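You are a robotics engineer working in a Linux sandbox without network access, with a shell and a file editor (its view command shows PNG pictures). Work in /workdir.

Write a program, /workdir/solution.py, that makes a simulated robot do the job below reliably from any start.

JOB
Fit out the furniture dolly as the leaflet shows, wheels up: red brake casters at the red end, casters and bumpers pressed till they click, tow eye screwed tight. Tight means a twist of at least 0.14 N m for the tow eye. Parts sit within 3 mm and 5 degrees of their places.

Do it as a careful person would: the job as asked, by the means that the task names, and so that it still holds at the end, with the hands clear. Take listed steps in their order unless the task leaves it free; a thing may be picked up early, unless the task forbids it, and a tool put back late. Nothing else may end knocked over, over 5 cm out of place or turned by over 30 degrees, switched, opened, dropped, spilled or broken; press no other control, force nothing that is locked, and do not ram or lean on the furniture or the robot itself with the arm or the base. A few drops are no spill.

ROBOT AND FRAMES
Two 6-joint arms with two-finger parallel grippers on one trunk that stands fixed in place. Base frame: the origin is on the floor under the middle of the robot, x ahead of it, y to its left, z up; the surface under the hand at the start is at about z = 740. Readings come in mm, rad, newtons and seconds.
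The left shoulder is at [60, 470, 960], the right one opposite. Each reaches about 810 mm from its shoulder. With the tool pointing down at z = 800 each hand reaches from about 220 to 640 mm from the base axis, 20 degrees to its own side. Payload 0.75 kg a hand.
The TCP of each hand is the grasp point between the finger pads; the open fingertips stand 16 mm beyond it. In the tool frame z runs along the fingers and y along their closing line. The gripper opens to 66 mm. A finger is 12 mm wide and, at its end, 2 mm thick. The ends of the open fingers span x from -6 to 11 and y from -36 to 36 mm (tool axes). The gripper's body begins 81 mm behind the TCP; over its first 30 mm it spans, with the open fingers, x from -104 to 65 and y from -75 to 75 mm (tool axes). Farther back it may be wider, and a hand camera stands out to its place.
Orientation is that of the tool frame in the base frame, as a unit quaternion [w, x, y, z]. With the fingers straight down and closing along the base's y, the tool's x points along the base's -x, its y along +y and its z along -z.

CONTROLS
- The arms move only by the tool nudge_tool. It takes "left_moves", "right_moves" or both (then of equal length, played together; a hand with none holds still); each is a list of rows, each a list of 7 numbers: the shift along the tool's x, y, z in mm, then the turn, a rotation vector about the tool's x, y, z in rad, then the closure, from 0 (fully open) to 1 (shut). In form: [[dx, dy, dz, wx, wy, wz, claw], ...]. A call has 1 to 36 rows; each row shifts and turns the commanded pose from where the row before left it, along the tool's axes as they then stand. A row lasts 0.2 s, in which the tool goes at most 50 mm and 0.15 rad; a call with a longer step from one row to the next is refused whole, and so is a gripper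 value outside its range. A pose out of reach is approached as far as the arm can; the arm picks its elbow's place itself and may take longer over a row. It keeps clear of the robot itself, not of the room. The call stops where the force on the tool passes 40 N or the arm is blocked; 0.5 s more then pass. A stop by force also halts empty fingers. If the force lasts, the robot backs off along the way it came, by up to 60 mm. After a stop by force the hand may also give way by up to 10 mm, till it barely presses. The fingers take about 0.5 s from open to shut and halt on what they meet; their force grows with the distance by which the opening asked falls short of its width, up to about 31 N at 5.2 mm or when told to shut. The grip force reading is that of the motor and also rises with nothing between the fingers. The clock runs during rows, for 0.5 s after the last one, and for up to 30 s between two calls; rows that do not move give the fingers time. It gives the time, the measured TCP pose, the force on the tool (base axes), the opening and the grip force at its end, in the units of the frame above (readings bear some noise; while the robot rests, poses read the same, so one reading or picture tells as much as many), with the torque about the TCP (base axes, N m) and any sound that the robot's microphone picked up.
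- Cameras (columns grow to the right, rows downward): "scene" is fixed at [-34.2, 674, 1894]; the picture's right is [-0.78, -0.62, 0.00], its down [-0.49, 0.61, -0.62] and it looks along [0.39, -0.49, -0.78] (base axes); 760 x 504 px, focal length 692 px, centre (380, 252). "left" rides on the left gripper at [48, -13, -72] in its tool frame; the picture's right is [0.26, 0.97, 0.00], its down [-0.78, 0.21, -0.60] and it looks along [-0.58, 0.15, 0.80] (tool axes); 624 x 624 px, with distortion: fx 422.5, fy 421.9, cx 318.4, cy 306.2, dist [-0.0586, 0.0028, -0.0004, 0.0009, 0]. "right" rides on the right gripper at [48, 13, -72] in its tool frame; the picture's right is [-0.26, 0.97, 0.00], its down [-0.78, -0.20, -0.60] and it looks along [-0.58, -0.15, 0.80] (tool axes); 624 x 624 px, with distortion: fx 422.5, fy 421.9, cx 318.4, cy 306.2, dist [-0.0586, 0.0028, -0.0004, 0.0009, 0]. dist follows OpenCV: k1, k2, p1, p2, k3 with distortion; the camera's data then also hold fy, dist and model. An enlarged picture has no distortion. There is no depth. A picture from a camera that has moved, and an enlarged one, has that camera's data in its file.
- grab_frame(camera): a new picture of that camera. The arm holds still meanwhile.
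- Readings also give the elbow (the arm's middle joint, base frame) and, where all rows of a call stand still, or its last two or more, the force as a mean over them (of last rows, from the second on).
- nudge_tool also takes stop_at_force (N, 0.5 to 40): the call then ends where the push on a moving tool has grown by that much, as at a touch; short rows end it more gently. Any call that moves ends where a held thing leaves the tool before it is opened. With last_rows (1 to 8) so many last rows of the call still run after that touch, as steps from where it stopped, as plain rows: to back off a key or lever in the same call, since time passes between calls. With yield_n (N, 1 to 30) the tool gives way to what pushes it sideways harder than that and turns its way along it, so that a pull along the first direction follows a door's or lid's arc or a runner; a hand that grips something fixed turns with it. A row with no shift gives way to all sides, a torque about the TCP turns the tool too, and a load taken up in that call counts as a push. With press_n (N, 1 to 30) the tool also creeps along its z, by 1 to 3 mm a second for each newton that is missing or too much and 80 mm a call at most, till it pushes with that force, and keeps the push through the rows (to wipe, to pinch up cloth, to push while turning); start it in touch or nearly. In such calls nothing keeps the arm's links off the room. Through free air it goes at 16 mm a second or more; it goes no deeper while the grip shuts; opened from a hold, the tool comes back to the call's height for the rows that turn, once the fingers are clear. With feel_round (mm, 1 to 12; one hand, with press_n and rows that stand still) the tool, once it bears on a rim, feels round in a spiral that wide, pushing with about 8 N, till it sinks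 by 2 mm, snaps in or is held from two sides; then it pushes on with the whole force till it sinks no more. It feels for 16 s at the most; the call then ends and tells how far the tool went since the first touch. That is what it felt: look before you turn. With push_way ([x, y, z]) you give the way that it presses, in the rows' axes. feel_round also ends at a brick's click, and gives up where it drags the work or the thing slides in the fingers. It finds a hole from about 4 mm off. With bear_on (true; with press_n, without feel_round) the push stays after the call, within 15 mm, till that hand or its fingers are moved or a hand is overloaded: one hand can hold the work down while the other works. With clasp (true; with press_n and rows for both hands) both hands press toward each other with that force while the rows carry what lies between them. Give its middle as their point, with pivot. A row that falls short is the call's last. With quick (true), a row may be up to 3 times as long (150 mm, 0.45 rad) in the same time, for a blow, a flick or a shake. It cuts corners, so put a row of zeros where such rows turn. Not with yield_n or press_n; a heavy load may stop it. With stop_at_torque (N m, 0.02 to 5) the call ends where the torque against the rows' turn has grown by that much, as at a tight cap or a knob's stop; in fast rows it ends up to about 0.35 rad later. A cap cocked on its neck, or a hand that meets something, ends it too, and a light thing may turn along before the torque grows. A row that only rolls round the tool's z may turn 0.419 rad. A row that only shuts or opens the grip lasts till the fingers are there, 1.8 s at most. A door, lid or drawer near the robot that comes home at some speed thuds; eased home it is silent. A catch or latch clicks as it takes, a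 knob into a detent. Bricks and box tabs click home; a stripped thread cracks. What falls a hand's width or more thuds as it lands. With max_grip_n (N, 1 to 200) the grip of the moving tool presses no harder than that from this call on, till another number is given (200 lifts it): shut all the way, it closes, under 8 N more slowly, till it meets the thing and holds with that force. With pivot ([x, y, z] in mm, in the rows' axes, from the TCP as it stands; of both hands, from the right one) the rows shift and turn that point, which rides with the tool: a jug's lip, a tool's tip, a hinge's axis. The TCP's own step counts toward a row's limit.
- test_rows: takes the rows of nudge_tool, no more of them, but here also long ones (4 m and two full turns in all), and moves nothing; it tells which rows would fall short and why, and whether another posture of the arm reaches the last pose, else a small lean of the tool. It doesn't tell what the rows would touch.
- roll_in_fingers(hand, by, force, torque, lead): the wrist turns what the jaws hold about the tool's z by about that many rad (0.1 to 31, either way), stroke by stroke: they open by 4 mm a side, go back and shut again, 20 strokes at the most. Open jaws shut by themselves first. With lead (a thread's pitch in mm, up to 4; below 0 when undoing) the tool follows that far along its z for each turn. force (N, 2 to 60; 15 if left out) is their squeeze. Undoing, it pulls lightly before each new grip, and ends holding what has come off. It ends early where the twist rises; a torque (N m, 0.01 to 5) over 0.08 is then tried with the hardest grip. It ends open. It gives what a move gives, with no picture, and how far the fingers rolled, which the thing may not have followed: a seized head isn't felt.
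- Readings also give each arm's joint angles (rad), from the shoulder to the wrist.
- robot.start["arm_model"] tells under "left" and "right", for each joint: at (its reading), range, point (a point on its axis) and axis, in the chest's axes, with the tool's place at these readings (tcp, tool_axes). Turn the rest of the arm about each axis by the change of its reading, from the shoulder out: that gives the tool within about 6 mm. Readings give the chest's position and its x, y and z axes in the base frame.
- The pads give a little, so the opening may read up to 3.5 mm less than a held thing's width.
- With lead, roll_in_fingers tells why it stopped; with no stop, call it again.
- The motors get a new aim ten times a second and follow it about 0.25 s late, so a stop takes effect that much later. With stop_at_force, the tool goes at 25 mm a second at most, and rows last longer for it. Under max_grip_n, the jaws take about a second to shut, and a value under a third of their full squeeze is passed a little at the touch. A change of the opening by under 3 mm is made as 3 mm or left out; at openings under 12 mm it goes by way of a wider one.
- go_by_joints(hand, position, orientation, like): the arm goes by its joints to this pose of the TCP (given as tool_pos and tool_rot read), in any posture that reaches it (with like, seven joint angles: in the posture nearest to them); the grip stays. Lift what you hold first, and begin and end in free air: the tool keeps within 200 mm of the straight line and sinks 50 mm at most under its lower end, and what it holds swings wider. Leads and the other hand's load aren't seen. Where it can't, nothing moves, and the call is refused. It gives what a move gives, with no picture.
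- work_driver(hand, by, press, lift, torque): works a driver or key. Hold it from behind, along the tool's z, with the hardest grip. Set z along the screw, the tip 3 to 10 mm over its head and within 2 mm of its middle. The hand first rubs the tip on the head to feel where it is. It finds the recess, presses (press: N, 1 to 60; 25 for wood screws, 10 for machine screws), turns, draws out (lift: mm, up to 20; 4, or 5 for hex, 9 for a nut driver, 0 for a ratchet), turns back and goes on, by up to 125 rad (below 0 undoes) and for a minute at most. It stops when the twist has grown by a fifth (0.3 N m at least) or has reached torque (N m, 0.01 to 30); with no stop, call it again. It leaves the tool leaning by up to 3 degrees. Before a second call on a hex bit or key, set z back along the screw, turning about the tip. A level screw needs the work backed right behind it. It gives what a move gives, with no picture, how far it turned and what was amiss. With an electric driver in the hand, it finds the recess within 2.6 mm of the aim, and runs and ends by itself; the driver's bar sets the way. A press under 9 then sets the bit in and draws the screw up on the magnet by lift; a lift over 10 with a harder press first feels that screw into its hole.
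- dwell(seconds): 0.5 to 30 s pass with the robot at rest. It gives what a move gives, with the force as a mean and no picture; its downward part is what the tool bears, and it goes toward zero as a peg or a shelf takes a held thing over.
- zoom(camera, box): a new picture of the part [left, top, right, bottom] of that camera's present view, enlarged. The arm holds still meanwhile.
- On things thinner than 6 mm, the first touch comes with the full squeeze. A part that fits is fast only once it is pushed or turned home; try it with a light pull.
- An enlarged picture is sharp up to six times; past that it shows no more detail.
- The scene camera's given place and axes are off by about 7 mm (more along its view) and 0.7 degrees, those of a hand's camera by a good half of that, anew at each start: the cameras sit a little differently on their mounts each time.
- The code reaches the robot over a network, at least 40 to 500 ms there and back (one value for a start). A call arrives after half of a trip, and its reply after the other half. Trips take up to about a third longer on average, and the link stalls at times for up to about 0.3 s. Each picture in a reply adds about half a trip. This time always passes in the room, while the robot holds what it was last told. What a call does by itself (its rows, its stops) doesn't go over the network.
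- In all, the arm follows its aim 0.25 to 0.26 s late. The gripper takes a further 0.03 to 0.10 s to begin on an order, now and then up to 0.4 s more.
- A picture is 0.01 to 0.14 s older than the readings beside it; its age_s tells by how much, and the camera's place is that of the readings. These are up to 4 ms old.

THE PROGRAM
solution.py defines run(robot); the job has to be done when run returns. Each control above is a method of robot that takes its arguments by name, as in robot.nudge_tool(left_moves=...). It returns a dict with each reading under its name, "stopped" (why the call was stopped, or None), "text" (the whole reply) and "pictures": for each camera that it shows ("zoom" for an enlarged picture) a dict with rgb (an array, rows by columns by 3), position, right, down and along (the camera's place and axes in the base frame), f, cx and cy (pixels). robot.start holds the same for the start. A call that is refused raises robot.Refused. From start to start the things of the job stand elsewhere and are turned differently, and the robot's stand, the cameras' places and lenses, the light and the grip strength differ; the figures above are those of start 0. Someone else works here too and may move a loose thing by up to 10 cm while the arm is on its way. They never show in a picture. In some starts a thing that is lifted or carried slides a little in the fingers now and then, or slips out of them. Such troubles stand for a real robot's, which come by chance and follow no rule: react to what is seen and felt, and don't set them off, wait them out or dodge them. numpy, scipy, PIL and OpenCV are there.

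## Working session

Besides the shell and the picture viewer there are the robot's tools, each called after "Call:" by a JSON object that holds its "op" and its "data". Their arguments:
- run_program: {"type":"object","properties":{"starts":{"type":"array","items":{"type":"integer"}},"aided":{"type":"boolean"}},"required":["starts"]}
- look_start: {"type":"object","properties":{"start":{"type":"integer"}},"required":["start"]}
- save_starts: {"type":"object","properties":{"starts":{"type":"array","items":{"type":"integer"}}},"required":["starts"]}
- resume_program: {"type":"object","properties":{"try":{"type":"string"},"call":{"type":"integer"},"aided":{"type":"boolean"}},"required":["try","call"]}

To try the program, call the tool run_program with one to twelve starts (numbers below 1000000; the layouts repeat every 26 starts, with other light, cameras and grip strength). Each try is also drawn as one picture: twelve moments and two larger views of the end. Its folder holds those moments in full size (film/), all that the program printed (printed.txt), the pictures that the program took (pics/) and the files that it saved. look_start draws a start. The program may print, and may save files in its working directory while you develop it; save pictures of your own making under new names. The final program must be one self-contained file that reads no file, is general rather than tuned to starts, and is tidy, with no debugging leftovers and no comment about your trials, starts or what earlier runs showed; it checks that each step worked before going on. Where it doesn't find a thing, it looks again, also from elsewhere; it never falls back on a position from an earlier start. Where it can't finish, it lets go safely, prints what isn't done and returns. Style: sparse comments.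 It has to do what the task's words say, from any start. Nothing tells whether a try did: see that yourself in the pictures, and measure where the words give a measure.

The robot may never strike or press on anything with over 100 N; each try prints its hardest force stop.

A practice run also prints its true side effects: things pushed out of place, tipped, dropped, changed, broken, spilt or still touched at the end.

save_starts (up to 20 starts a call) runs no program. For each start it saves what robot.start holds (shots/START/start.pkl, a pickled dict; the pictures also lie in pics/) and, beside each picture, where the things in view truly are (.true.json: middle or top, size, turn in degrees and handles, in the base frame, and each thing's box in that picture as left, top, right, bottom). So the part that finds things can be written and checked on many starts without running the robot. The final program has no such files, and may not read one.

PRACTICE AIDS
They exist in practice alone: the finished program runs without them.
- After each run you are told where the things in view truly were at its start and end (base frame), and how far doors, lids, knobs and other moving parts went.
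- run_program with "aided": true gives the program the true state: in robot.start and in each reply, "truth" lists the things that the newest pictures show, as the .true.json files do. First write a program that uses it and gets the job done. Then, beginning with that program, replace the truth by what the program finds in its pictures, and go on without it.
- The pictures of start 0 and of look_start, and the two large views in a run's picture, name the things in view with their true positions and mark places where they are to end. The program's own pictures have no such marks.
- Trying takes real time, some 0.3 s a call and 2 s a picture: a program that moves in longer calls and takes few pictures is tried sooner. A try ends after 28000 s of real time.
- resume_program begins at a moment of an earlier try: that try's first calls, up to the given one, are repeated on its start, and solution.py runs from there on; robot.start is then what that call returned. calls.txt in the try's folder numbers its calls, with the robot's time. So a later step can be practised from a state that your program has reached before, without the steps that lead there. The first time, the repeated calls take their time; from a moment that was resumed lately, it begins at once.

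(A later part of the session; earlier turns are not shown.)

```bash
cd /workdir; cat src/i_*.py
```

```text
# ---------------------------------------------------------------- moving about and looking

WAIT = {hand: Pose((290, 440 * side, 960), downward(0)) for hand, side in SIDE.items()}
PARK = {hand: Pose((236, 618 * side, 1000), downward(40 * DEG * side)) for hand, side in SIDE.items()}
CALIBRATION_VIEWS = [(380, 120, 930, -20, 0), (500, 130, 900, -130, 0), (370, 0, 900, 50, 12),
                     (400, 60, 960, 0, 15), (430, 200, 940, -70, 0), (350, -40, 940, -20, 20)]
GOOD_SCORE = {"eye": 0.6, "plain caster": 0.52, "brake caster": 0.52, "caster block": 0.5, "tray": 0.5}


def good(kind, fit):
    return fit.score > GOOD_SCORE.get(kind, 0.6) and fit.count > 20


class Looker:
    """Takes the hands about over the table and keeps what is known of it up to date."""

    def __init__(self, robot):
        self.body = Body(robot)
        self.arms, self.world = self.body.arms, World(self.body)
        self.loads = {}                    # for a hand that holds a part: the part and the grip
        self.last_seen, self.surveying = None, True

    def carried(self, hand):
        return self.loads[hand][0] if hand in self.loads else None

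    def way_to(self, arm, goal):
        """Poses that lead up, across and down to a goal, clear of the table's things and the other hand."""
        points = np.concatenate(hand_points(OPENING))
        if arm.name in self.loads:
            thing, grip = self.loads[arm.name]
            points = np.concatenate([points, grip.tool.inv() @ part_points(thing.kind)])
        start, other = arm.tool, self.arms[OTHER[arm.name]].tool.p
        level = max(start.p[2], goal.p[2])
        ends = [Pose((*pose.p[:2], level), pose.R) for pose in (start, goal)]
        beside = [pose.moved(EY * SIDE[arm.name] * 100 * (norm(pose.p - other) < 300)) for pose in ends]
        if norm(goal.p - start.p) < 30 and norm(rotvec(start.R.T @ goal.R)) < 0.2:
            return [goal]
        heights = widened(self.world.heights(self.carried(arm.name)), 21)
        path = [arm.tool_at(q) for q in arm.line(*map(arm.solve, beside))] + ends + beside
        cloud = np.concatenate([pose @ points for pose in path])
        rise = np.clip((heights[cells_of(cloud)] + 20 - cloud[:, 2]).max(), 0, 140)
        way = [start]
        for pose in [pose.moved(EZ * rise) for pose in (ends[0], *beside, ends[1])]:
            way += [pose] * bool(norm(gap(pose, way[-1]) * (1, 1, 1, 100, 100, 100)) > 6)
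        return way[1:] + [goal]

    def travel(self, arm, goal, opening=None):
        if opening is not None:
            arm.claw = 1 - opening / OPENING
        self.body.follow({arm: self.way_to(arm, goal)})

    def send(self, places, hands=HANDS):
        routes = {self.arms[hand]: self.way_to(self.arms[hand], places[hand]) for hand in hands
                  if norm(self.arms[hand].tool.p - places[hand].p) > 40}
        if routes:
            self.body.follow(routes)

    def make_room_for(self, arm):
        other = self.arms[OTHER[arm.name]]
        if other.tool.p[1] * SIDE[other.name] < 400:
            self.send(WAIT, [other.name])

    def overlook(self, arm, point, distance=200, like=None):
        """A picture of a point from above, by whichever attitude of the hand is easiest."""
        like, mount = arm.tool.R if like is None else like, arm.mount()
        sight = mount.p + distance * mount.R @ unit(vec(0, -0.16, 1))
        attitudes = [downward(yaw * DEG, tilt * DEG) for yaw in range(0, 360, 15) for tilt in (-30, -15, 0, 15, 30)]
        views = [Grip(Pose(-R @ sight, R), OPENING, norm(rotvec(R.T @ like)) / 2 + max((R @ unit(sight - mount.p))[2] + 0.85, 0) * 5)
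                 for R in attitudes]
        cost = Relief(self.world.heights() + 18).cost(arm, [Pose(point)], views, lift=0)[0]
        if not np.isfinite(cost.min()):
            if distance > 400:
                raise Trouble("a place is out of sight")
            return self.overlook(arm, point, distance + 60, like)
        self.make_room_for(arm)
        self.travel(arm, Pose(point) @ views[cost.argmin()].tool, OPENING)
        return self.body.photo(arm.name)

    def nearer_arm(self, point):
        return min(self.arms.values(), key=lambda arm: norm(point - arm.shoulder))

    def surroundings(self, picture, without=None):
        """What may hide or back a thing in a picture: the things on the table and those in the hands."""
        held = {thing: (SHAPES[thing.kind], (picture.tool if hand == picture.camera else self.arms[hand].tool) @ grip.tool.inv())
                for hand, (thing, grip) in self.loads.items()}
        things = [(thing, held.get(thing) or (SHAPES[thing.kind], thing.pose)) for thing in self.world.things if thing is not without]
        return [shape for _, shape in things if picture.camera == "scene" or norm(shape[1].p - picture.pose.p) < 450]

    def see_frame(self, picture, shift=4.0, tilt=1.0):
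        """Learn from the frame in a picture; tells whether it is seen."""
        body, others = self.body, self.surroundings(picture)
        frame, doubt = body.frame, np.sqrt(np.diag(body.cov)[Body.SLOTS["frame"]])
        cov = about(spread(shift, tilt), frame.p - picture.pose.p) + spread((doubt[0], doubt[1], 0), 0, doubt[2] / DEG)
        distance = (picture.pose.p[2] - TABLE - RAIL_TOP) * 1.2
        radius = np.clip(picture.f[0] * (1.5 * (shift + doubt[0]) / distance + tilt * DEG), 20, 110)
        spins = (0, -1, 1) if tilt > 2 or doubt[2] > 1.5 * DEG else (0,)
        guesses = [frame.turned(turn(EZ * spin * max(doubt[2], 3 * DEG))) for spin in spins]
        fit = locate(picture, SHAPES["frame"], guesses, cov, radius, others, tries=1 + len(spins))
        fit = refine(picture, SHAPES["frame"], fit.pose, cov, others, prior=frame, reaches=(4, 3, 2.5))
        if fit.score < 0.42 or fit.count < 45:
            return False
        noise = about(spread(0.5, 0.15), frame.p - picture.pose.p) if picture.camera != "scene" else spread(0.5, 0.15)
        for _ in range(2):
            state, cov, surprise = body.learn(picture, fit, lambda state: flat(*state[Body.SLOTS["frame"]]), noise)
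            if surprise < 30:
                break
            body.doubt_frame(6, 2)
        body.accept(state, cov)
        body.aim(picture)
        return True

    def check_frame(self, picture, doubt=1.0):
        """The same from close by, where the hand's place beside the frame is what counts."""
        self.body.doubt_arm(self.arms[picture.camera], doubt)
        self.body.doubt_frame(doubt / 2, doubt / 5)
        return self.see_frame(picture) or self.see_frame(picture, 12, 2.5)

    def see(self, picture, thing, play, pose=None, cov=None):
        """The fit of a thing within `play` mm of where it is expected."""
        pose, others = pose or thing.pose, self.world.scene()[:1] + self.surroundings(picture, thing)
        spins = range(-20, 21, 5) if thing.kind == "eye" else (0,) if play < 10 or thing.kind == "bushing" else (0, -12, 12)
        guesses = [pose.turned(turn(EZ * spin * DEG), pose @ LOOKS[thing.kind].patch) for spin in spins]
        if thing.kind == "eye":
            return find_eye(picture, guesses, play, others, cov)
        radius = np.clip(picture.f[0] * play / norm(pose.p - picture.pose.p), 12, 70)
        cov = spread((play / 2, play / 2, 2), 0.5 if thing.kind in FIXTURES else 2.5, 7) if cov is None else cov
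        return locate(picture, SHAPES[thing.kind], guesses, cov, radius, others)

    def see_block(self, picture, block):
        """The fit of a block, also if it has been moved."""
        fit = self.see(picture, block, 14)
        if not good(block.kind, fit):
            evidence = Evidence(picture, self.world.scene(block))
            for found in evidence.search(block.kind, lambda points: np.linalg.norm(points - block.pose.p, axis=-1) < 160, 2):
                fit = found if quality(block.kind, found) > 0.7 and found.score > fit.score + 0.1 else fit
            if block.kind == "caster block" and fit.pose.R[:, 0] @ block.pose.R[:, 0] < 0:
                fit.pose = fit.pose.turned(turn(EZ * math.pi))
        return fit

    def review(self, picture):
        """Refit the loose things that a hand's picture shows."""
        for thing in self.world.loose(*FIXTURES) + self.world.loose(*PARTS):
            in_view = picture.shows(picture.project(thing.middle), 35) and norm(thing.middle - picture.pose.p) < 340
            if in_view and thing not in map(self.carried, HANDS):
                fit = self.see_block(picture, thing) if thing.kind in FIXTURES[:2] else self.see(picture, thing, 14)
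                if good(thing.kind, fit):
                    self.world.settle(thing, fit.pose)

    def confirm(self, picture, thing):
        """Make sure of where a part lies. One that is not there, nor close by, counts as missing from now on."""
        world, best = self.world, self.see(picture, thing, 18)
        # A part on its side looks much alike in several poses, so all of them are tried.
        if not good(thing.kind, best) or tilt_of(thing.pose.R) > 30 * DEG and best.score < 0.85:
            world.things.remove(thing)
            for odds, _, fit, _ in world.candidates([picture], [thing.kind]):
                close = norm(fit.pose.p - thing.pose.p) < (60 if good(thing.kind, best) else 200)
                if close and odds * quality(thing.kind, fit) > 0.5 and fit.score > best.score + 0.03:
                    best = fit
            if not good(thing.kind, best):
                world.refuted.append((thing.kind, thing.pose.p))
                self.last_seen = thing.middle
                raise Trouble(f"the {thing.kind} is not where it was")
            world.things.append(thing)
        world.settle(thing, best.pose)

    def gather(self, pictures, pool):
        """Find missing things in pictures, the plainest kinds first; weak finds stay in the pool."""
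        for kinds in (FIXTURES, ("brake caster", "bumper", "bushing"), ("plain caster", "eye")):
            pool += self.world.candidates(pictures, kinds if kinds is not FIXTURES or self.surveying else ())
            self.world.take_in(pool, 0.7)
        pool[:] = [find for find in pool if quality(find[1], find[2]) > 0.25 and self.world.missing([find[1]])]
        for picture in pictures:
            picture.blurs.clear()

    def scene_views(self):
        """The scene camera's whole picture, then enlarged ones of the table's right, middle and left."""
        self.send(PARK)
        pictures = [self.body.photo("scene")]
        for ys in ((-480, -140), (-170, 170), (140, 480)):
            pixels = pictures[0].project(np.array(list(itertools.product((250, 730), ys, (TABLE, TABLE + 60)))))
            low, high = np.maximum(pixels.min(0), 0), np.minimum(pixels.max(0), pictures[0].size)
            if (high - low).min() > 30:
                pictures.append(self.body.photo("scene", (*low, *high)))
        return pictures

    def find_frame(self, pictures):
        for picture in pictures:
            fits = Evidence(picture, []).search("frame", self.world.inside, 2)
            fit = max(fits, key=lambda fit: fit.rank, default=None)
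            if fit and quality("frame", fit) > 0.55:
                self.body.reset_frame(fit.pose, 15, 1.5)
                for view in [view for view in pictures if view.shows(view.project(fit.pose.p), 40)][-1:]:
                    self.body.aim(view)
                    self.see_frame(view, 3, 0.3)
                return True
        return False

    def find_anew(self):
        """Look for the frame and the blocks by the scene camera."""
        views = self.scene_views()
        self.find_frame(views)
        for block, view in itertools.product(self.world.of(*FIXTURES[:2]), views[1:]):
            if view.shows(view.project(block.middle), 60):
                fit = self.see_block(view, block)
                self.world.settle(block, fit.pose if good(block.kind, fit) else block.pose)

    def sweep(self, first=()):
        """Pictures by the hands' cameras: of some places first, then of the whole table."""
        grid = [vec(x, y, TABLE) for y in (-300, -150, 0, 150, 300, 440, -440) for x in (360, 510, 660)]
        side = np.mean([-1 if kind in CASTERS else 1 for kind in self.world.missing()] or [0])
        for point in [*first, *sorted(grid, key=lambda point: abs(point[1] - 280 * side))]:
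            with contextlib.suppress(Trouble):
                yield self.overlook(self.nearer_arm(point), point, 270)

    def search(self, kind, pool=None):
        """Look for missing parts until one of this kind is loose, or without a kind until all are found."""
        world = self.world

        def wanting():
            return world.missing([kind] if kind else PARTS)

        if pool is None and wanting():
            pool = []
            if self.last_seen is not None:
                self.gather([next(self.sweep([self.last_seen]))], pool)
            if wanting():
                self.gather(self.scene_views()[1:], pool)
        if wanting():
            pool.sort(key=lambda find: -quality(find[1], find[2]))
            hints = []
            for _, _, fit, _ in pool:
                hints += [fit.pose.p] * all(norm(fit.pose.p - hint) > 60 for hint in hints)
            for picture in self.sweep(hints[:4]):
                self.review(picture)
                self.gather([picture], pool)
                world.take_in([find for find in pool if find[3].picture is picture], 0.6)
                if not wanting():
                    break
            world.take_in(pool, 0.45)

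    def survey(self):
        """Find the frame, calibrate the arms and cameras by it, and find all the other things."""
        body, world = self.body, self.world
        unsure = [hand for hand in HANDS if body.calibrate_mount(body.develop(hand, body.first_pictures[hand])).score < 0.4]
        views = self.scene_views()
        if not self.find_frame(views) and not any(self.find_frame([picture]) for picture in self.sweep()):
            raise Trouble("the frame is nowhere to be seen")
        world.first_yaw, near = body.frame.yaw, []
        for hand, side in SIDE.items():
            arm, seen = self.arms[hand], 0
            for k, (x, y, z, yaw, tilt) in enumerate(CALIBRATION_VIEWS):
                if seen < 3:
                    self.make_room_for(arm)
                    self.travel(arm, Pose((x, y * side, z), downward(yaw * side * DEG, tilt * DEG)))
                    if hand in unsure and body.calibrate_mount(body.photo(hand)).score > 0.4:
                        unsure.remove(hand)
                    near.append(body.photo(hand))
                    seen += self.see_frame(near[-1], *((10, 4) if seen < 2 else (6, 2.5)))
                    near[-1].blurs.clear()
        for picture in views + near:
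            body.aim(picture)
        pool = []
        world.take_in(world.candidates(views[:1], FIXTURES), 0.7)
        self.gather(views[1:], pool)
        for picture in near:
            self.review(picture)
            self.gather([picture] * bool(world.missing()), pool)
        world.map_table(views + near)
        if world.missing():
            self.search(None, pool)
            world.map_table(views + near)
        self.surveying, world.leeway = False, 70

    def check_load(self, arm, picture):
        """Fit the held part in the fingers; tells whether it has slid much."""
        thing, grip = self.loads[arm.name]
        if arm.opening < grip.width - 4.5:
            raise Trouble(f"the {thing.kind} has slipped")
        shape, others = SHAPES[thing.kind], self.world.scene()[:1] + self.surroundings(picture, thing)
        expected, pinch, axes = picture.tool @ grip.tool.inv(), picture.tool @ PINCH, picture.tool.R
        backdrop = "table" if unit(pinch - picture.pose.p)[2] < -0.6 else None
        free = 20 if grip.swivels else 4 if thing.kind == "eye" else 1.2
        best, sure = Fit(expected), GOOD_SCORE.get(thing.kind, 0.6) + 0.12
        for shift, pitch, pitches in ((1.5, 3, (0,)), (3, 5, (0, -7, 7)), (6, 12, range(-35, 36, 7))):
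            cov = about(spread((shift, 0.6, shift), (free, pitch, free), axes=axes), expected.p - pinch)
            guesses = [expected.turned(turn(axes[:, 1] * angle * DEG), pinch) for angle in pitches]
            if thing.kind == "eye":
                fit = find_eye(picture, guesses, 1.5 * shift, others, cov)
            else:
                fit = locate(picture, shape, guesses, cov, 8 * shift, others, backdrop, tries=1 + len(pitches) // 3)
            # Between the pads a part can slide and swing, but not move across them.
            across = (fit.pose @ (expected.inv() @ pinch) - pinch) @ axes[:, 1]
            if abs(across) < 2.2 and fit.score > best.score + 0.05:
                best = fit
            if best.score > sure:
                break
        if best.score < sure - 0.35:
            return False
        self.loads[arm.name] = thing, grip.slid(best.pose.inv() @ picture.tool)
        change = gap(best.pose, expected)
        return norm(change[:3]) > 7 or norm(np.cross(change[3:], expected.R[:, 2])) > 10 * DEG
```

```bash
cd /workdir; cat src/j_*.py
```

```text
# ---------------------------------------------------------------- taking, placing, pressing and screwing

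# How far a part enters its seat, and how far its leading end lies below its origin.
ENTRY = {"bumper": PIN_HEIGHT, "bushing": SHANK, "eye": EYE_SHANK, "plain caster": STEM, "brake caster": STEM}
TIP = {**ENTRY, "bumper": 0.0}
HOVER = 6.0                                # how far over its hole a part is lined up
DITHER = [(0, 0), (0, 0), (1.6, 0), (-1.6, 0), (0, 1.6), (0, -1.6), (0, 0)]
PRESSES = (11, 17, 22, 27, 32)             # N, one after the other until the part clicks
TIGHT = 0.42                               # N m as read, the joint's friction included
PITCH = 1.25


class Slid(Exception):
    """The part has moved in the fingers so far that its way has to be planned anew."""


class Lost(Trouble):
    """The frame or a block is not where it was."""


class Fitter(Looker):
    def take(self, thing, goals, mounting):
        """Pick a part up by the hand and grip that suit where it is going."""
        body, world = self.body, self.world
        cost, hand, grip = Route(world, thing, goals(), mounting).first()
        arm = self.arms[hand] if np.isfinite(cost) else self.nearer_arm(thing.middle)
        picture = self.overlook(arm, thing.middle, like=(thing.pose @ grip.tool).R)
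        self.review(picture)
        self.confirm(picture, thing)
        cost, hand, grip = Route(world, thing, goals(), mounting).first()
        if not np.isfinite(cost):
            raise Trouble(f"the {thing.kind} cannot be reached")
        arm = self.arms[hand]
        self.make_room_for(arm)
        target = thing.pose @ grip.tool
        wide = Relief(world.heights(thing)).cost(arm, [thing.pose.moved(EZ * 14)], [Grip(grip.tool, OPENING)])[0, 0] < 0.4
        arm.claw = 0.0 if wide else 1 - grip.gape / OPENING
        body.follow({arm: self.way_to(arm, target.moved(EZ * 41)) + [target.moved(EZ * 16)]})
        fit = self.see(body.photo(hand), thing, 9)
        thing.failed.append((hand, target.R))
        if not good(thing.kind, fit):
            body.follow({arm: [arm.tool.moved(EZ * 40)]})
            raise Trouble(f"the {thing.kind} is not between the fingers")
        world.settle(thing, fit.pose)
        target = thing.pose @ grip.tool
        arm.claw = 1 - grip.gape / OPENING
        body.follow({arm: [target.moved(EZ * 10), target]})
        body.trim(arm, target, PINCH, sideways=1.3)
        body.grip(0, arm)
        if abs(arm.opening - grip.width) > 3.5:
            body.grip(grip.gape, arm)
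            body.follow({arm: [arm.tool.moved(EZ * 50)]})
            raise Trouble(f"the {thing.kind} was not gripped well")
        self.loads[hand] = thing, grip
        upright = tilt_of(thing.pose.R) < 20 * DEG
        body.follow({arm: [arm.tool.moved(EZ * (ENTRY[thing.kind] + 14 if upright else 35))]})
        self.check_load(arm, body.photo(hand))
        thing.failed.pop()

    def let_go(self, arm, pose):
        thing, grip = self.loads.pop(arm.name)
        self.body.grip(grip.gape, arm)
        self.world.settle(thing, pose)
        self.body.follow({arm: [arm.tool.moved(EZ * 30 - arm.tool.R[:, 2] * 18)]})

    def hold_at(self, arm, pose):
        """The tool's pose that has the held part at this pose. An upright eye is held plumb, to be turned."""
        thing, grip = self.loads[arm.name]
        tool = pose @ grip.tool
        if thing.kind == "eye" and np.isfinite(grip.mount_cost) and tilt_of(pose.R) < DEG:
            return tool.turned(swing(tool.R[:, 2], -EZ), pose @ (-EZ * EYE_SHANK))
        return tool

    def held_pose(self, arm):
        return arm.tool @ self.loads[arm.name][1].tool.inv()

    def height_over(self, arm, goal):
        return self.held_pose(arm).p[2] - goal.p[2]

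    def lower(self, arm, goal, height, force=0.0):
        """Push the held part down toward a height over its goal; gives the height that it got to."""
        start = self.height_over(arm, goal)
        steps = np.linspace(start, height, 2 + int(abs(start - height) / 5))[1:]
        path = [arm.solve(self.hold_at(arm, goal.moved(EZ * step))) for step in steps]
        stopped = self.body.play({arm: arm.rows(path, -EZ * force, self.held_pose(arm).p) + arm.still(2)})
        if stopped and "left the tool" in stopped:
            raise Trouble(stopped)
        return self.height_over(arm, goal)

    def feel_down(self, arm, goal, height):
        """Lower the held part a little at a time, until it is at a height or rests on something; gives its height."""
        at, stalls = self.height_over(arm, goal), 0
        while at > height + 1 and stalls < (2 if arm.force[2] > 7 else 4):
            step = min(4, at - height + 1)
            before, at = at, self.lower(arm, goal, at - step - 2.5 * stalls)
            stalls = 0 if before - at > 0.4 * step else stalls + 1
            if before - at > 0.7 * step:
                arm.rested_freely()
        return at

    def sight(self, arm, hole, doubt=0.3):
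        """Look at the held part and its hole; tells whether the frame or block with the hole is seen."""
        picture = self.body.photo(arm.name)
        if hole.block:
            fit = self.see(picture, hole.block, 8)
            seen = fit.score > 0.35
            self.world.settle(hole.block, fit.pose if seen else hole.block.pose)
        else:
            seen = self.check_frame(picture, doubt)
        if self.check_load(arm, picture):
            raise Slid
        return seen

    def approach(self, arm, hole, height):
        """Stop on the way to a hole where the held part hides the least of what tells its place, and look."""
        thing, grip = self.loads[arm.name]
        picture, relief = self.body.develop(arm.name, self.body.first_pictures[arm.name]), Relief(self.world.heights(thing))
        shape, base = SHAPES[hole.block.kind if hole.block else "frame"], hole.carrier

        def blur(pose):
            tool = self.hold_at(arm, pose)
            points = pose @ part_points(thing.kind)
            if (points[:, 2] < relief.levels[1][2][0][cells_of(points)]).any():
                return np.inf
            picture.pose = tool @ arm.mount()
            edges = Edges(picture, shape, base, [(SHAPES[thing.kind], pose)])
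            pixels, slopes = pixel_slopes(picture, edges, base)
            information = slopes.T @ (slopes * (edges.weight * picture.shows(pixels))[:, None])
            cov = np.linalg.inv(information + np.linalg.inv(about(spread(4, 0.5), base.p - picture.pose.p)))
            return math.sqrt(np.trace(about(cov, hole.pose.p - base.p)[:2, :2])) + 0.1 * relief.cost(arm, [pose], [grip], 0)[0, 0]

        places = [hole.pose.moved((x, y, height + 28)) for x, y in itertools.product((0, -35, 35), repeat=2)]
        self.travel(arm, self.hold_at(arm, min(places, key=blur)))
        if not self.sight(arm, hole, 1.5):
            raise Lost("the place for a part is not where it was")
        self.body.follow({arm: [self.hold_at(arm, hole.pose.moved(EZ * rise)) for rise in (height + 22, height + 2)]})

    def line_up(self, arm, hole, height, offset):
        """Bring the held part over its hole by sight."""
        for attempt in range(3):
            self.sight(arm, hole)
            want = self.hold_at(arm, hole.pose.moved((*offset, height)))
            if not np.isfinite(arm.strain(want.R, want.p)):
                raise Slid
            tip = self.loads[arm.name][1].tool.inv() @ (-EZ * TIP[self.carried(arm.name).kind])
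            miss = want @ tip - arm.tool @ tip
            if norm(miss) > 5:
                self.body.follow({arm: [want]})
            if self.body.trim(arm, want, tip, sideways=0.6, upright=2, tries=6) and norm(miss) < 5:
                break

    def enter(self, arm, goal):
        """Start the held part into its hole; gives the goal as it is felt then."""
        kind, hole = self.carried(arm.name).kind, Hole(self.world, goal)
        entry = ENTRY[kind]
        self.approach(arm, hole, entry + HOVER)
        for offset in DITHER:
            self.line_up(arm, hole, entry + HOVER, offset)
            goal = hole.pose.moved((*offset, 0))
            height = self.feel_down(arm, goal, entry - 7)
            if entry - 4 < height < entry + 1 and kind != "bushing":
                height = self.lower(arm, goal, height - 3, 8)
            if height < entry - 4:
                return goal.moved((self.held_pose(arm).p - goal.p) * (1, 1, 0))
            self.body.follow({arm: [self.hold_at(arm, goal.moved(EZ * (entry + HOVER + 4)))]})
        raise Trouble(f"the {kind} does not go into its hole")

    def stand_in(self, arm, goal):
        """Leave the held part standing in a hole."""
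        goal = self.enter(arm, goal)
        if self.lower(arm, goal, 2) > 5:
            self.lower(arm, goal, 2, 5)
        self.let_go(arm, goal)

    def set_down(self, arm, pose):
        """Leave the held part at a resting place."""
        thing = self.carried(arm.name)
        if self.world.in_hole(thing, pose):
            self.stand_in(arm, pose)
            return
        self.travel(arm, self.hold_at(arm, pose.moved(EZ * 14)))
        if self.check_load(arm, self.body.photo(arm.name)):
            raise Slid
        self.body.trim(arm, self.hold_at(arm, pose.moved(EZ * 10)), sideways=3, upright=4)
        self.feel_down(arm, pose, -3)
        self.let_go(arm, pose)

    def sits(self, arm, thing, seat):
        """How far above its seat a part is seen to sit; None if it is not there, or not straight."""
        picture = self.body.photo(arm.name)
        self.check_frame(picture)
        pose = Pose(self.body.frame @ seat.point, turn(EZ * thing.pose.yaw))
        fits = [self.see(picture, thing, 3, pose.moved(EZ * rise), spread((0.7, 0.7, 4), 1.5, 6)) for rise in (0, 8, 16)]
        fit = max(fits, key=lambda fit: fit.score)
        if fit.score > GOOD_SCORE.get(thing.kind, 0.6) - 0.1 and tilt_of(fit.pose.R) < 6 * DEG and norm((fit.pose.p - pose.p)[:2]) < 3.5:
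            return fit.pose.p[2] - pose.p[2]

    def drop_in(self, arm, goal, seat):
        thing = self.carried(arm.name)
        self.stand_in(arm, goal)
        for _ in range(3):
            height = self.sits(arm, thing, seat)
            if height is None or height < 2.5:
                break
            self.push_down(arm, thing, vec(0, 0, FLANGE + height), 12)
        return height is not None and height < 2.5

    def push_down(self, arm, thing, top, force):
        """Press on top of a part with the shut fingers, the hand leaning as it does."""
        R = arm.tool.R
        target = Pose(thing.pose @ top + unit(R[:, 1]) * 10 * (thing.kind == "bushing") - R @ vec(3, 0, 16), R)
        self.body.grip(0, arm)
        self.body.follow({arm: [target.moved(EZ * 15), target.moved(EZ * 3)]})
        self.body.play({arm: arm.rows([arm.solve(target.moved(-EZ * 3))], -EZ * force) + arm.still(3)})
        arm.claw = 0.0
        self.body.follow({arm: [target.moved(EZ * 30 - R[:, 2] * 18)]})

    def press_home(self, arm, goal, seat):
        thing, clicks = self.carried(arm.name), self.body.clicks
        goal = self.enter(arm, goal)
        height = self.lower(arm, goal, 1, 4)
        for force in PRESSES:
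            if self.body.clicks > clicks or height < -7:
                break
            height = self.lower(arm, goal, max(height - 2, 0) if height > 3 else height - 0.5, force)
        self.let_go(arm, goal)
        height = self.sits(arm, thing, seat)
        return self.body.clicks > clicks and (height is None or height < 4)

    def screw_in(self, arm, goal, seat):
        """Start the eye by its rim, then turn it by its faces, half a turn at a time, until it is tight."""
        body, thing = self.body, self.carried(arm.name)
        goal = min(spun(goal, 5), key=lambda pose: abs(arm.solve(self.hold_at(arm, pose))[5] * arm.signs[5] + 2.7))
        hole, above = Hole(self.world, goal), EYE_SHANK + HOVER
        self.approach(arm, hole, above)
        for offset in DITHER:
            self.line_up(arm, hole, above, offset)
            self.feel_down(arm, hole.pose.moved((*offset, 0)), EYE_SHANK - 5)
            self.sight(arm, hole)
            goal = hole.pose
            tip = self.held_pose(arm) @ (-EZ * EYE_SHANK) - goal.p
            if norm(tip[:2]) < 1.7 and tip[2] < -0.8:
                break
            body.follow({arm: [self.hold_at(arm, goal.moved(EZ * (above + 4)))]})
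        else:
            raise Trouble("the eye does not go into the insert")
        for _ in range(2):
            body.play({arm: arm.rows(arm.rolled(2.75), -EZ * 2) + arm.still(1)})
        yaw = self.held_pose(arm).yaw
        del self.loads[arm.name]
        body.grip(58, arm)
        self.world.settle(thing, flat(*goal.p[:2], yaw, goal.p[2] + 7))
        return self.tighten(arm, thing, seat)

    def screw_on(self, thing, seat):
        """Go on with an eye that already stands in the insert."""
        arm = self.nearer_arm(thing.pose.p)
        self.make_room_for(arm)
        self.travel(arm, Pose(thing.pose.p + EZ * 55, downward(heading(thing.pose.p - arm.shoulder))), 58)
        return self.tighten(arm, thing, seat)

    def see_eye_in(self, arm, thing, seat):
        """Find how the eye stands in the insert; gives its height, or None if it does not stand there."""
        picture = self.body.photo(arm.name)
        if not self.check_frame(picture):
            raise Lost("the frame is not where it was")
        axis = self.body.frame @ seat.point
        guesses = [pose for rise in (0, 3.5, 7) for pose in spun(Pose(axis + EZ * rise), 8, 180)]
        fit = find_eye(picture, guesses, 1.5, self.world.scene(thing), spread((0.7, 0.7, 2.5), 1.5, 5))
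        if good("eye", fit) and norm((fit.pose.p - axis)[:2]) < 3.5:
            self.world.settle(thing, flat(*axis[:2], fit.pose.yaw, fit.pose.p[2]))
            return fit.pose.p[2] - axis[2]

    def tighten(self, arm, thing, seat):
        body, height, sure = self.body, 7.0, False
        for _ in range(24):
            height = height if sure else self.see_eye_in(arm, thing, seat)
            if height is None:
                break
            # The fingers close across the ring, the wrist as far back as it goes.
            axis = body.frame @ seat.point
            holds = [Pose(axis + EZ * (height + 34.5), downward(thing.pose.yaw + k * math.pi)) for k in range(2)]
            hold = min(holds, key=lambda pose: abs(arm.solve(pose)[5] * arm.signs[5] + 1.55))
            body.follow({arm: [hold]})
            body.trim(arm, hold, sideways=1.5, upright=2.5, tries=3)
            body.grip(0, arm)
            start, sure = arm.roll, 2.5 < arm.opening < 10
            tight = sure and self.wind(arm, min(start + math.pi, 3.0))
            body.grip(52, arm)
            height = max(height - (arm.roll - start) * PITCH / (2 * math.pi), 0)
            self.world.settle(thing, flat(*axis[:2], arm.tool.yaw if sure else thing.pose.yaw, axis[2] + height))
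            if tight:
                body.follow({arm: [arm.tool.moved(EZ * 20)]})
                height, sure = self.see_eye_in(arm, thing, seat), False
                if height is None or height < 2.5:
                    body.follow({arm: [arm.tool.moved(EZ * 30)]})
                    return True
        self.last_seen = thing.middle
        self.world.things.remove(thing)
        raise Trouble("the eye does not come tight")

    def wind(self, arm, end):
        """Roll the wrist on to an angle; tells whether the eye came tight before that."""
        while arm.roll < end - 0.25:
            if not self.body.play({arm: arm.rows(arm.rolled(end - arm.roll)) + arm.still(1)}, stop_at_torque=0.1):
                break
            for _ in range(30):
                self.body.play({arm: arm.twist(0.022) + arm.still(1)})
                if arm.torque[2] > TIGHT:
                    self.body.play({arm: arm.twist(-0.035) + arm.still(1)})
                    return True
                if arm.roll > 3.02:
                    break
        return False

    def hand_over(self, giver, pose, taken):
        body, taker = self.body, self.arms[OTHER[giver.name]]
        thing, given = self.loads[giver.name]
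        self.make_room_for(giver)
        self.travel(giver, self.hold_at(giver, pose))
        if self.check_load(giver, body.photo(giver.name)):
            raise Slid
        target = self.held_pose(giver) @ taken.tool
        way = target.R[:, 2]
        self.travel(taker, target.moved(-way * 95 + EY * SIDE[taker.name] * 40), OPENING)
        seen = self.held_pose(giver)
        for back, play in ((55, 14), (18, 7)):
            body.follow({taker: [(seen @ taken.tool).moved(-way * back)]})
            picture = body.photo(taker.name)
            fit = locate(picture, SHAPES[thing.kind], [seen], spread(play / 2, 3), play * 3.5, backdrop=None)
            if fit.score < 0.35:
                body.follow({taker: [target.moved(-way * 95)]})
                raise Trouble(f"the {thing.kind} is not seen in the other hand")
            seen, taker.claw = fit.pose, 1 - taken.gape / OPENING
        target = seen @ taken.tool
        body.follow({taker: [target]})
        body.trim(taker, target, PINCH, sideways=1.3)
        body.grip(0, taker)
        leaving = giver if abs(taker.opening - taken.width) < 3.5 else taker
        if leaving is giver:
            self.loads = {taker.name: (thing, taken)}
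        body.grip((given if leaving is giver else taken).gape, leaving)
        back = leaving.tool.moved(-leaving.tool.R[:, 2] * 70)
        body.follow({leaving: [back, back.moved(EY * SIDE[leaving.name] * 50 + EZ * 20)]})
        self.send(WAIT, [leaving.name])
        if leaving is taker:
            raise Trouble(f"the {thing.kind} was not gripped well")
        self.check_load(taker, body.photo(taker.name))

    def slide_frame(self, shift):
        """Take the frame by its rails with both hands and draw it along the table."""
        body, arms = self.body, list(self.arms.values())
        self.make_room_for(arms[0])
        for arm in arms:
            tool = shift.grips[arm.name].tool
            self.travel(arm, (body.frame @ tool).moved(EZ * 40), OPENING)
            if not self.check_frame(body.photo(arm.name), 1.5) or norm(body.frame.p - shift.path[0].p) > 9:
                raise Lost("the frame is not where it was")
            frame = body.frame
            body.follow({arm: [(frame @ tool).moved(EZ * 20)]})
            body.trim(arm, (frame @ tool).moved(EZ * 18), PINCH, sideways=1.2, upright=3)
            body.follow({arm: [frame @ tool]})
            body.trim(arm, frame @ tool, PINCH, sideways=2.5, upright=2.5)
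        body.grip(0, *arms)
        if all(abs(arm.opening - 54) < 4 for arm in arms):
            holds = {arm: shift.path[0].inv() @ arm.tool for arm in arms}
            path = [a.toward(b, share) for a, b in zip(shift.path, shift.path[1:]) for share in (0.25, 0.5, 0.75, 1)]
            body.play({arm: arm.rows([arm.solve(frame @ holds[arm]) for frame in path]) + arm.still(2) for arm in arms})
            ends = {arm: path[-1] @ holds[arm] for arm in arms}
            body.play({arm: arm.rows([arm.solve(ends[arm].moved((ends[arm].p - arm.tool.p) * (1, 1, 0)))]) + arm.still(2) for arm in arms})
            body.play({arm: arm.rows([arm.solve(ends[arm])]) + arm.still(1) for arm in arms})
            body.reset_frame(path[-1].moved(np.mean([arm.tool.p - ends[arm].p for arm in arms], 0)), 7, 3)
        body.grip(OPENING, *arms)
        body.follow({arm: [arm.tool.moved(EZ * 55)] for arm in arms})
        for arm in arms:
            self.see_frame(body.photo(arm.name))
        self.send(WAIT)
```

```bash
cd /workdir; cat src/k_*.py; cat exp/trace.py; cat tools/mk.sh
```

```text
# ---------------------------------------------------------------- the job

class Job(Fitter):
    def __init__(self, robot):
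        super().__init__(robot)
        self.steps = leaflet_steps()

    def open_seats(self):
        return [seat for step in self.steps for seat in step if not seat.thing]

    def bring(self, thing, goals, finish, mounting=True):
        """Carry a part to one of the poses that `goals` gives and do `finish` there."""
        if thing not in map(self.carried, HANDS) and self.loads:
            self.empty_hands()
        for _ in range(9):
            if not self.loads:
                self.take(thing, goals, mounting)
            hand = next(iter(self.loads))
            arm = self.arms[hand]
            cost, step, pose, taken = Route(self.world, thing, goals(), mounting, self.loads[hand][1]).next(hand)
            if not np.isfinite(cost):
                break
            self.make_room_for(arm)
            with contextlib.suppress(Slid):
                if step == "goal":
                    return finish(arm, pose)
                if step == "rest":
                    self.set_down(arm, pose)
                else:
                    self.hand_over(arm, pose, taken)
        raise Trouble(f"there is no way for the {thing.kind}")

    def cheapest(self, seat):
        """The loose part that is easiest to bring to a seat, and the cost of that."""
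        frame = self.body.frame
        things = [thing for thing, _ in self.loads.values() if thing.kind == seat.kind] or self.world.loose(seat.kind)
        routes = [Route(self.world, thing, seat.goals(frame)) for thing in things]
        costs = [route.taking()[0] for route in routes]
        if min(costs) > RELAY + 1:
            costs = [route.first()[0] for route in routes]
        return min(costs) if borne(self.world, stacked([frame]), seat.point)[0] else np.inf, routes[np.argmin(costs)].thing

    def shift_frame(self, seat, cost):
        """Move the frame if that makes a seat much easier to fill; tells whether it did."""
        body, world, slot = self.body, self.world, Body.SLOTS["frame"]
        here = body.state[slot].copy()
        for shift in itertools.islice(shifts_for(world, seat, [other for other in self.open_seats() if other is not seat]), 10):
            if shift.find_grips(world) > 10:
                continue
            body.state[slot] = (*shift.path[-1].p[:2], shift.path[-1].yaw)
            gain = min(cost, TOO_HARD) - self.cheapest(seat)[0] - RELAY * (1 + len(shift.in_the_way))
            body.state[slot] = here
            if gain > 0:
                for thing in shift.in_the_way:
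                    places = world.on_table(thing, avoid=shift.swept(), count=30)
                    if not places:
                        raise Trouble("there is no room on the table")
                    self.bring(thing, lambda: places, self.set_down, mounting=False)
                self.slide_frame(shift)
                return True
        return False

    def next_seat(self, step):
        """The farthest seat first, so that nothing is in the way; of the bumpers the nearer, before the frame is moved."""
        def distance(seat):
            parts = self.world.loose(seat.kind)
            arms = [self.nearer_arm(thing.middle) for thing in parts]
            return min(norm(self.body.frame @ seat.point - arm.shoulder) for arm in arms)

        return (min if step[0].kind == "bumper" else max)((seat for seat in step if not seat.thing), key=distance)

    def fill_one(self, step):
        kind = step[0].kind
        self.search(kind)
        if not self.world.loose(kind):
            raise Trouble(f"no {kind} is to be found")
        seat = self.next_seat(step)
        cost, thing = self.cheapest(seat)
        if cost > 7.5 and not self.loads and self.shift_frame(seat, cost):
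            return
        if not borne(self.world, stacked([self.body.frame]), seat.point)[0]:
            raise Trouble("the frame overhangs the table")
        fit = {"bushing": self.drop_in, "eye": self.screw_in}.get(kind, self.press_home)
        if kind == "eye" and not self.loads and norm(thing.pose.p - self.body.frame @ seat.point) < 12:
            done = self.screw_on(thing, seat)
        else:
            done = self.bring(thing, lambda: seat.goals(self.body.frame), lambda arm, goal: fit(arm, goal, seat))
        if done:
            seat.thing, thing.fitted = thing, True
            thing.place(flat(*seat.point[:2], (self.body.frame.inv() @ thing.pose).yaw, seat.point[2]), self.body)

    def empty_hands(self):
        """After trouble: note a part that has slipped out, put down one that is still held, and come up."""
        body, world = self.body, self.world
        for hand, (thing, grip) in list(self.loads.items()):
            arm = self.arms[hand]
            body.play({arm: arm.still(2)})
            if arm.opening < grip.width - 4.5:
                self.last_seen = self.held_pose(arm).p * (1, 1, 0) + EZ * TABLE
                world.things.remove(thing)
                del self.loads[hand]
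            else:
                body.follow({arm: [arm.tool.moved(EZ * 35)]})
                self.lay_down(arm)
        body.grip(OPENING, *self.arms.values())
        body.follow({arm: [arm.tool.moved(EZ * np.clip(890 - arm.tool.p[2], 0, 60))] for arm in self.arms.values()})

    def lay_down(self, arm):
        """Put the held part back, or on the table in a way that it rests, or else as it is held."""
        thing, grip = self.loads[arm.name]
        stances = LOOKS[thing.kind].stances[thing.kind in CASTERS:] + [resting(thing.kind, -self.held_pose(arm).R[2])]
        relief = Relief(self.world.heights(thing))
        back = [thing.pose] * bool(not thing.body or self.world.in_hole(thing, thing.pose))
        for poses in itertools.chain([back], (self.world.on_table(thing, [stance], arms=[arm]) for stance in stances)):
            cost = relief.cost(arm, poses, [grip.narrowed()])[:, 0] if poses else [np.inf]
            if np.isfinite(min(cost)):
                self.make_room_for(arm)
                with contextlib.suppress(Trouble, Slid):
                    return self.set_down(arm, poses[np.argmin(cost)])
                raise Trouble(f"the {thing.kind} cannot be put down")
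        raise Trouble(f"there is no place for the {thing.kind}")

    def work(self):
        self.survey()
        for step in self.steps:
            for _ in range(6 + 4 * len(step)):
                if all(seat.thing for seat in step):
                    break
                try:
                    self.fill_one(step)
                except Trouble as trouble:
                    self.recover(trouble)
            if not all(seat.thing for seat in step):
                return

    def recover(self, trouble):
        for _ in range(3):
            with contextlib.suppress(Trouble):
                if isinstance(trouble, Lost):
                    self.body.follow({arm: [arm.tool.moved(EZ * np.clip(900 - arm.tool.p[2], 0, 70))] for arm in self.arms.values()})
                    self.find_anew()
                self.empty_hands()
                return


def run(robot):
    job = Job(robot)
    try:
        job.work()
    except (Trouble, robot.Refused) as trouble:
        print("Stopped:", trouble)
    with contextlib.suppress(Trouble, robot.Refused):
        job.empty_hands()
        job.send(WAIT)
    left = [seat.name for seat in job.open_seats()]
    print("Not done: " + "; ".join(left) if left else "The dolly is fitted out.")


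# ================================================================ development only
import pickle, time as _time, os, traceback, json
np.set_printoptions(precision=1, suppress=True, linewidth=220)
cv2.setNumThreads(1)
class Spy:
    def __init__(s, robot):
        s.robot, s.start, s.Refused, s.n, s.t, s.truth = robot, robot.start, robot.Refused, 0, 0, {}
        s.note('start', {}, robot.start)
    def note(s, name, kw, r):
        d = {k: v for k, v in r.items() if k not in ('pictures', 'text')}
        d['pics'] = {k: {a: b for a, b in v.items() if a != 'rgb'} for k, v in r.get('pictures', {}).items()}
        with open('log.pkl', 'ab') as f: pickle.dump((name, kw, d), f)
        s.t = r.get('t', s.t)
        if r.get('heard'): LOG('  HEARD', r['heard'])
        if r.get('stopped'): LOG('  STOPPED', r['stopped'][:90])
        if 'truth' in r and r.get('pictures'): s.truth = r['truth']
    def __getattr__(s, name):
        def f(**kw):
            r = getattr(s.robot, name)(**kw); s.n += 1; s.note(name, kw, r)
            return r
        return f
SPY = None; DEPTH = [0]
def LOG(*a):
    with open('trace.txt', 'a') as f: print('%4d %4.0f' % ((SPY.n, SPY.t) if SPY else (0, 0)), ' ' * DEPTH[0], *a, file=f)
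def brief(x):
    if isinstance(x, Pose): return '(%.0f,%.0f,%.0f|%.0f/%.0f)' % (*x.p[:2], x.p[2] - TABLE, x.yaw / DEG, tilt_of(x.R) / DEG)
    if isinstance(x, Hole): return brief(x.pose)
    if isinstance(x, Thing): return x.kind + brief(x.pose)
    if isinstance(x, Arm): return x.name[0].upper()
    if isinstance(x, Seat): return 'seat%s' % x.point[:2].astype(int).tolist()
    if isinstance(x, Grip): return 'grip%.0f' % (math.atan2(-x.tool.R[2, 0], -x.tool.R[2, 2]) / DEG)
    if isinstance(x, Shift): return brief(x.path[0]) + '->' + brief(x.path[-1]) + str([brief(g.tool) for g in x.grips.values()])
    if isinstance(x, (float, np.floating)): return '%.1f' % x
    if isinstance(x, (str, int, bool, np.bool_, np.ndarray)) or x is None: return str(x)
    if isinstance(x, tuple): return '(' + ' '.join(map(brief, x)) + ')'
    return ''
def traced(cls, name, before=True):
    f = getattr(cls, name)
    def g(*a, **k):
        text = name + ' ' + ' '.join(filter(None, map(brief, a[1:])))
        if before: LOG(text)
        DEPTH[0] += 1
        try: r = f(*a, **k)
        except (Trouble, Slid) as e:
            DEPTH[0] -= 1
            if not getattr(e, 'told', 0): LOG('!!', type(e).__name__, name, str(e)[:80]); e.told = 1
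            raise
        DEPTH[0] -= 1
        if r is not None or not before: LOG(name if before else text, '=', brief(r))
        return r
    setattr(cls, name, g)
for _n in 'take set_down stand_in approach screw_on enter press_home drop_in screw_in tighten hand_over slide_frame push_down lay_down survey scene_views shift_frame empty_hands'.split(): traced(Job, _n)
for _n in 'cheapest sits find_frame see_eye_in wind'.split(): traced(Job, _n, False)
for _n in ('first', 'next'): traced(Route, _n, False)
_NAME = {id(v): k for k, v in SHAPES.items()}
_TRUE = {'frame': ('dolly frame', (0, 0, 20)), 'bushing': ('caster bushing', (0, 0, -9)), 'bumper': ('end bumper', (0, 0, 13)), 'eye': ('tow eye', (0, 0, 14.5)),
         'plain caster': ('plain caster', (2.5, 0, 10)), 'brake caster': ('brake caster', (12, 0, 10)), 'tray': ('scrap tray', (0, 0, 14)),
         'bushing block': ('bushing block', (0, 0, 17)), 'caster block': ('caster block', (0, 0, 17))}
def true_miss(kind, pose):
    T = [t for t in SPY.truth if t['name'] == _TRUE[kind][0]]; c = pose @ _TRUE[kind][1]
    if not T: return ''
    t = min(T, key=lambda t: norm(c - t['centre']))
    return 'true%s/%s' % (np.round(t['centre'] - c).astype(int).tolist(), t.get('tilt', 0))
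_locate = locate; FITS = []
def locate(picture, solids, guesses, *a, **k):
    fit = _locate(picture, solids, guesses, *a, **k); kind = _NAME.get(id(solids))
    if kind: mark(picture, kind, fit, guesses[0])
    return fit
def mark(picture, kind, fit, guess):
        g = gap(fit.pose, guess); solids = SHAPES[kind]
        LOG('.', kind, '%.2f/%d' % (fit.score, fit.count), 'moved', g[:3], '%.0fdeg' % (norm(g[3:]) / DEG), true_miss(kind, fit.pose))
        picture.__dict__.setdefault('marks', []).append(np.rint(Edges(picture, solids, fit.pose, (), 6.0).pixels).astype(int))
        img = np.clip(picture.rgb, 0, 255).astype(np.uint8)
        for m, marks in enumerate(picture.marks):
            for x, y in marks: img[max(y, 0):y + 2, max(x, 0):x + 2] = ((0, 255, 0), (0, 200, 255), (255, 0, 255))[m % 3]
        cv2.imwrite('v%04d.jpg' % picture.__dict__.setdefault('number', SPY.n), img[..., ::-1], [cv2.IMWRITE_JPEG_QUALITY, 80])
_find_eye = find_eye
def find_eye(picture, guesses, play, others, cov=None):
    fit = _find_eye(picture, guesses, play, others, cov)
    if picture.camera != 'scene' and fit.score > .5 or len(guesses) in (1, 9, 69): mark(picture, 'eye', fit, guesses[len(guesses) // 2])
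    return fit
_lower = Job.lower
def lower(self, arm, goal, height, force=0.0):
    h = _lower(self, arm, goal, height, force); g = gap(self.held_pose(arm), goal)
    LOG('lower to %.1f f%.0f:' % (height, force), g[:3], '%.1fdeg' % (norm(g[3:5]) / DEG), 'F', arm.force, 'open', arm.opening); return h
Job.lower = lower
_trim = Body.trim
def trim(self, arm, pose, point=(0, 0, 12), **k):
    n = SPY.n; m0 = pose @ point - arm.tool @ point; r = _trim(self, arm, pose, point, **k)
    LOG('trim', SPY.n - n, m0, '->', pose @ point - arm.tool @ point); return r
Body.trim = trim
_grip = Body.grip
def grip(self, opening, *arms):
    _grip(self, opening, *arms)
    if not opening: LOG('grip', [a.opening for a in arms])
Body.grip = grip
_survey = Job.survey
def survey(self):
    _survey(self); w = self.world
    LOG('frame', brief(self.body.frame), 'edges', w.front, w.left, 'missing', w.missing(WANTED), 'cpu %.0f' % _time.process_time())
    for t in w.things: LOG('  ', brief(t))
    for a in self.arms.values(): LOG(a.name, a.errors[:6] / DEG, a.errors[6:12], a.errors[12:] / DEG)
Job.survey = survey
class _P(pickle.Pickler):
    def persistent_id(s, o):
        if isinstance(o, Spy): return 'robot'
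        if isinstance(o, type) and globals().get(o.__name__) is o and o.__module__.startswith(('<', '__main__', 'solution')): return o.__name__
def load_state(name, robot):
    u = type('U', (pickle.Unpickler,), {'persistent_load': lambda s, k: robot if k == 'robot' else globals()[k]})
    return u(open(name, 'rb')).load()
_fill = Job.fill_one
def fill_one(self, step):
    LOG('=== fill', step[0].kind, 'cpu %.0f' % _time.process_time())
    with open('state%04d.pkl' % SPY.n, 'wb') as f: _P(f).dump(self)
    if step[0].kind == STOP_AT: raise SystemExit
    _fill(self, step)
Job.fill_one = fill_one
_run, _Job, STOP_AT, RESUME = run, Job, None, None
def run(robot):
    global SPY, Job
    SPY = Spy(robot)
    if RESUME:
        job = load_state(RESUME, SPY); SPY.n = int(RESUME[-8:-4])
        for h, arm in job.arms.items(): arm.errors = job.body.state[Body.SLOTS[h]]
        job.survey = lambda: None; Job = lambda robot: job
        _P.persistent_id = (lambda f: lambda s, o: '_Job' if o is _Job else 'none' if o is job.survey else f(s, o))(_P.persistent_id)
    try: _run(SPY)
    except SystemExit: pass
    except Exception: LOG(traceback.format_exc()); raise
    LOG('END cpu %.0f' % _time.process_time())
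none = None
#!/bin/bash
# mk.sh [python line...] : dev build
cd /workdir; cat src/[a-x]_*.py exp/trace.py > solution.py; for l in "$@"; do echo "$l" >> solution.py; done; python3 -m py_compile solution.py; python3 -m pyflakes solution.py 2>/dev/null | head
```

```bash
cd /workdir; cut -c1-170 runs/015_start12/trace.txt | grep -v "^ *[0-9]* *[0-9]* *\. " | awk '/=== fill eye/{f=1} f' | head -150
```

```text
 108  264  === fill eye cpu 62
 108  264  cheapest seat[0, -82] = (0.4 eye(526,268,34|101/1))
 108  264  take eye(526,268,34|101/1) True
 108  264   first  = (0.4 left grip-0)
 111  276   first  = (0.4 left grip-0)
 115  283   trim 1 [0.7 0.7 1.7] -> [ 0.2 -0.8  0.3]
 116  285   grip [33.3]
 118  286  next left = (0.4 goal (282,8,41|171/0) None)
 118  286  screw_in L (282,8,41|171/0) seat[0, -82]
 118  286   approach L (282,8,41|176/0) 17.0
 123  296   trim 1 [-0.2  0.8 -2. ] -> [ 0.6  0.1 -0.7]
 124  298   lower to 13.7 f0: [-0.8  3.3 11.4] 1.9deg F [ 0.8 -2.5  3.3] open 33.1
 125  299   lower to 7.4 f0: [ 0.4 -0.2 10.5] 1.1deg F [-2.   1.9  8.5] open 33.1
 126  301   lower to 4.0 f0: [ 0.7 -3.4 10.1] 0.4deg F [ 1.5 -6.3 12.8] open 33.1
 131  306   trim 1 [-0.8  0.6  1. ] -> [-0.2 -0.1 -0.6]
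 132  306   trim 0 [-0.2 -0.1 -0.6] -> [-0.2 -0.1 -0.6]
 133  308   lower to 13.5 f0: [ 0.8 -4.3 17. ] 8.3deg F [  5.9 -13.5  -2.3] open 33.1
 134  310   lower to 10.5 f0: [ 1.6 -2.5 13. ] 8.3deg F [ 1.1 -2.9  3. ] open 33.1
 135  311   lower to 9.0 f0: [ 0.2 -1.4  9.1] 8.6deg F [-1.4  4.2  4.1] open 33.1
 136  313     HEARD thud
 136  313     STOPPED stopped in row 3 (left hand): the held thing left the tool; the commanded pose is now the 
 136  313  !! Trouble screw_in stopped in row 3 (left hand): the held thing left the tool; the commanded pose i
 136  313  empty_hands 
 139  318  === fill eye cpu 64
 141  320  scene_views 
 146  328  scene_views = 
 195  451  empty_hands 
 197  455  === fill eye cpu 88
 199  460  scene_views 
 204  469  scene_views = 
 253  594  empty_hands 
 255  598  === fill eye cpu 112
 257  603  scene_views 
 262  612  scene_views = 
 312  743  empty_hands 
 314  747  === fill eye cpu 138
 316  752  scene_views 
 321  760  scene_views = 
 372  894  empty_hands 
 374  897  === fill eye cpu 163
 376  903  scene_views 
 381  912  scene_views = 
 431 1040  empty_hands 
 433 1044  === fill eye cpu 188
 435 1050  scene_views 
 440 1058  scene_views = 
 488 1181  empty_hands 
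 490 1185  === fill eye cpu 210
 492 1190  scene_views 
 497 1199  scene_views = 
 548 1333  empty_hands 
 550 1336  === fill eye cpu 236
 552 1342  scene_views 
 557 1350  scene_views = 
 605 1472  empty_hands 
 607 1476  === fill eye cpu 259
 609 1482  scene_views 
 614 1490  scene_views = 
 665 1624  empty_hands 
 667 1629  empty_hands 
 670 1636  END cpu 285
```

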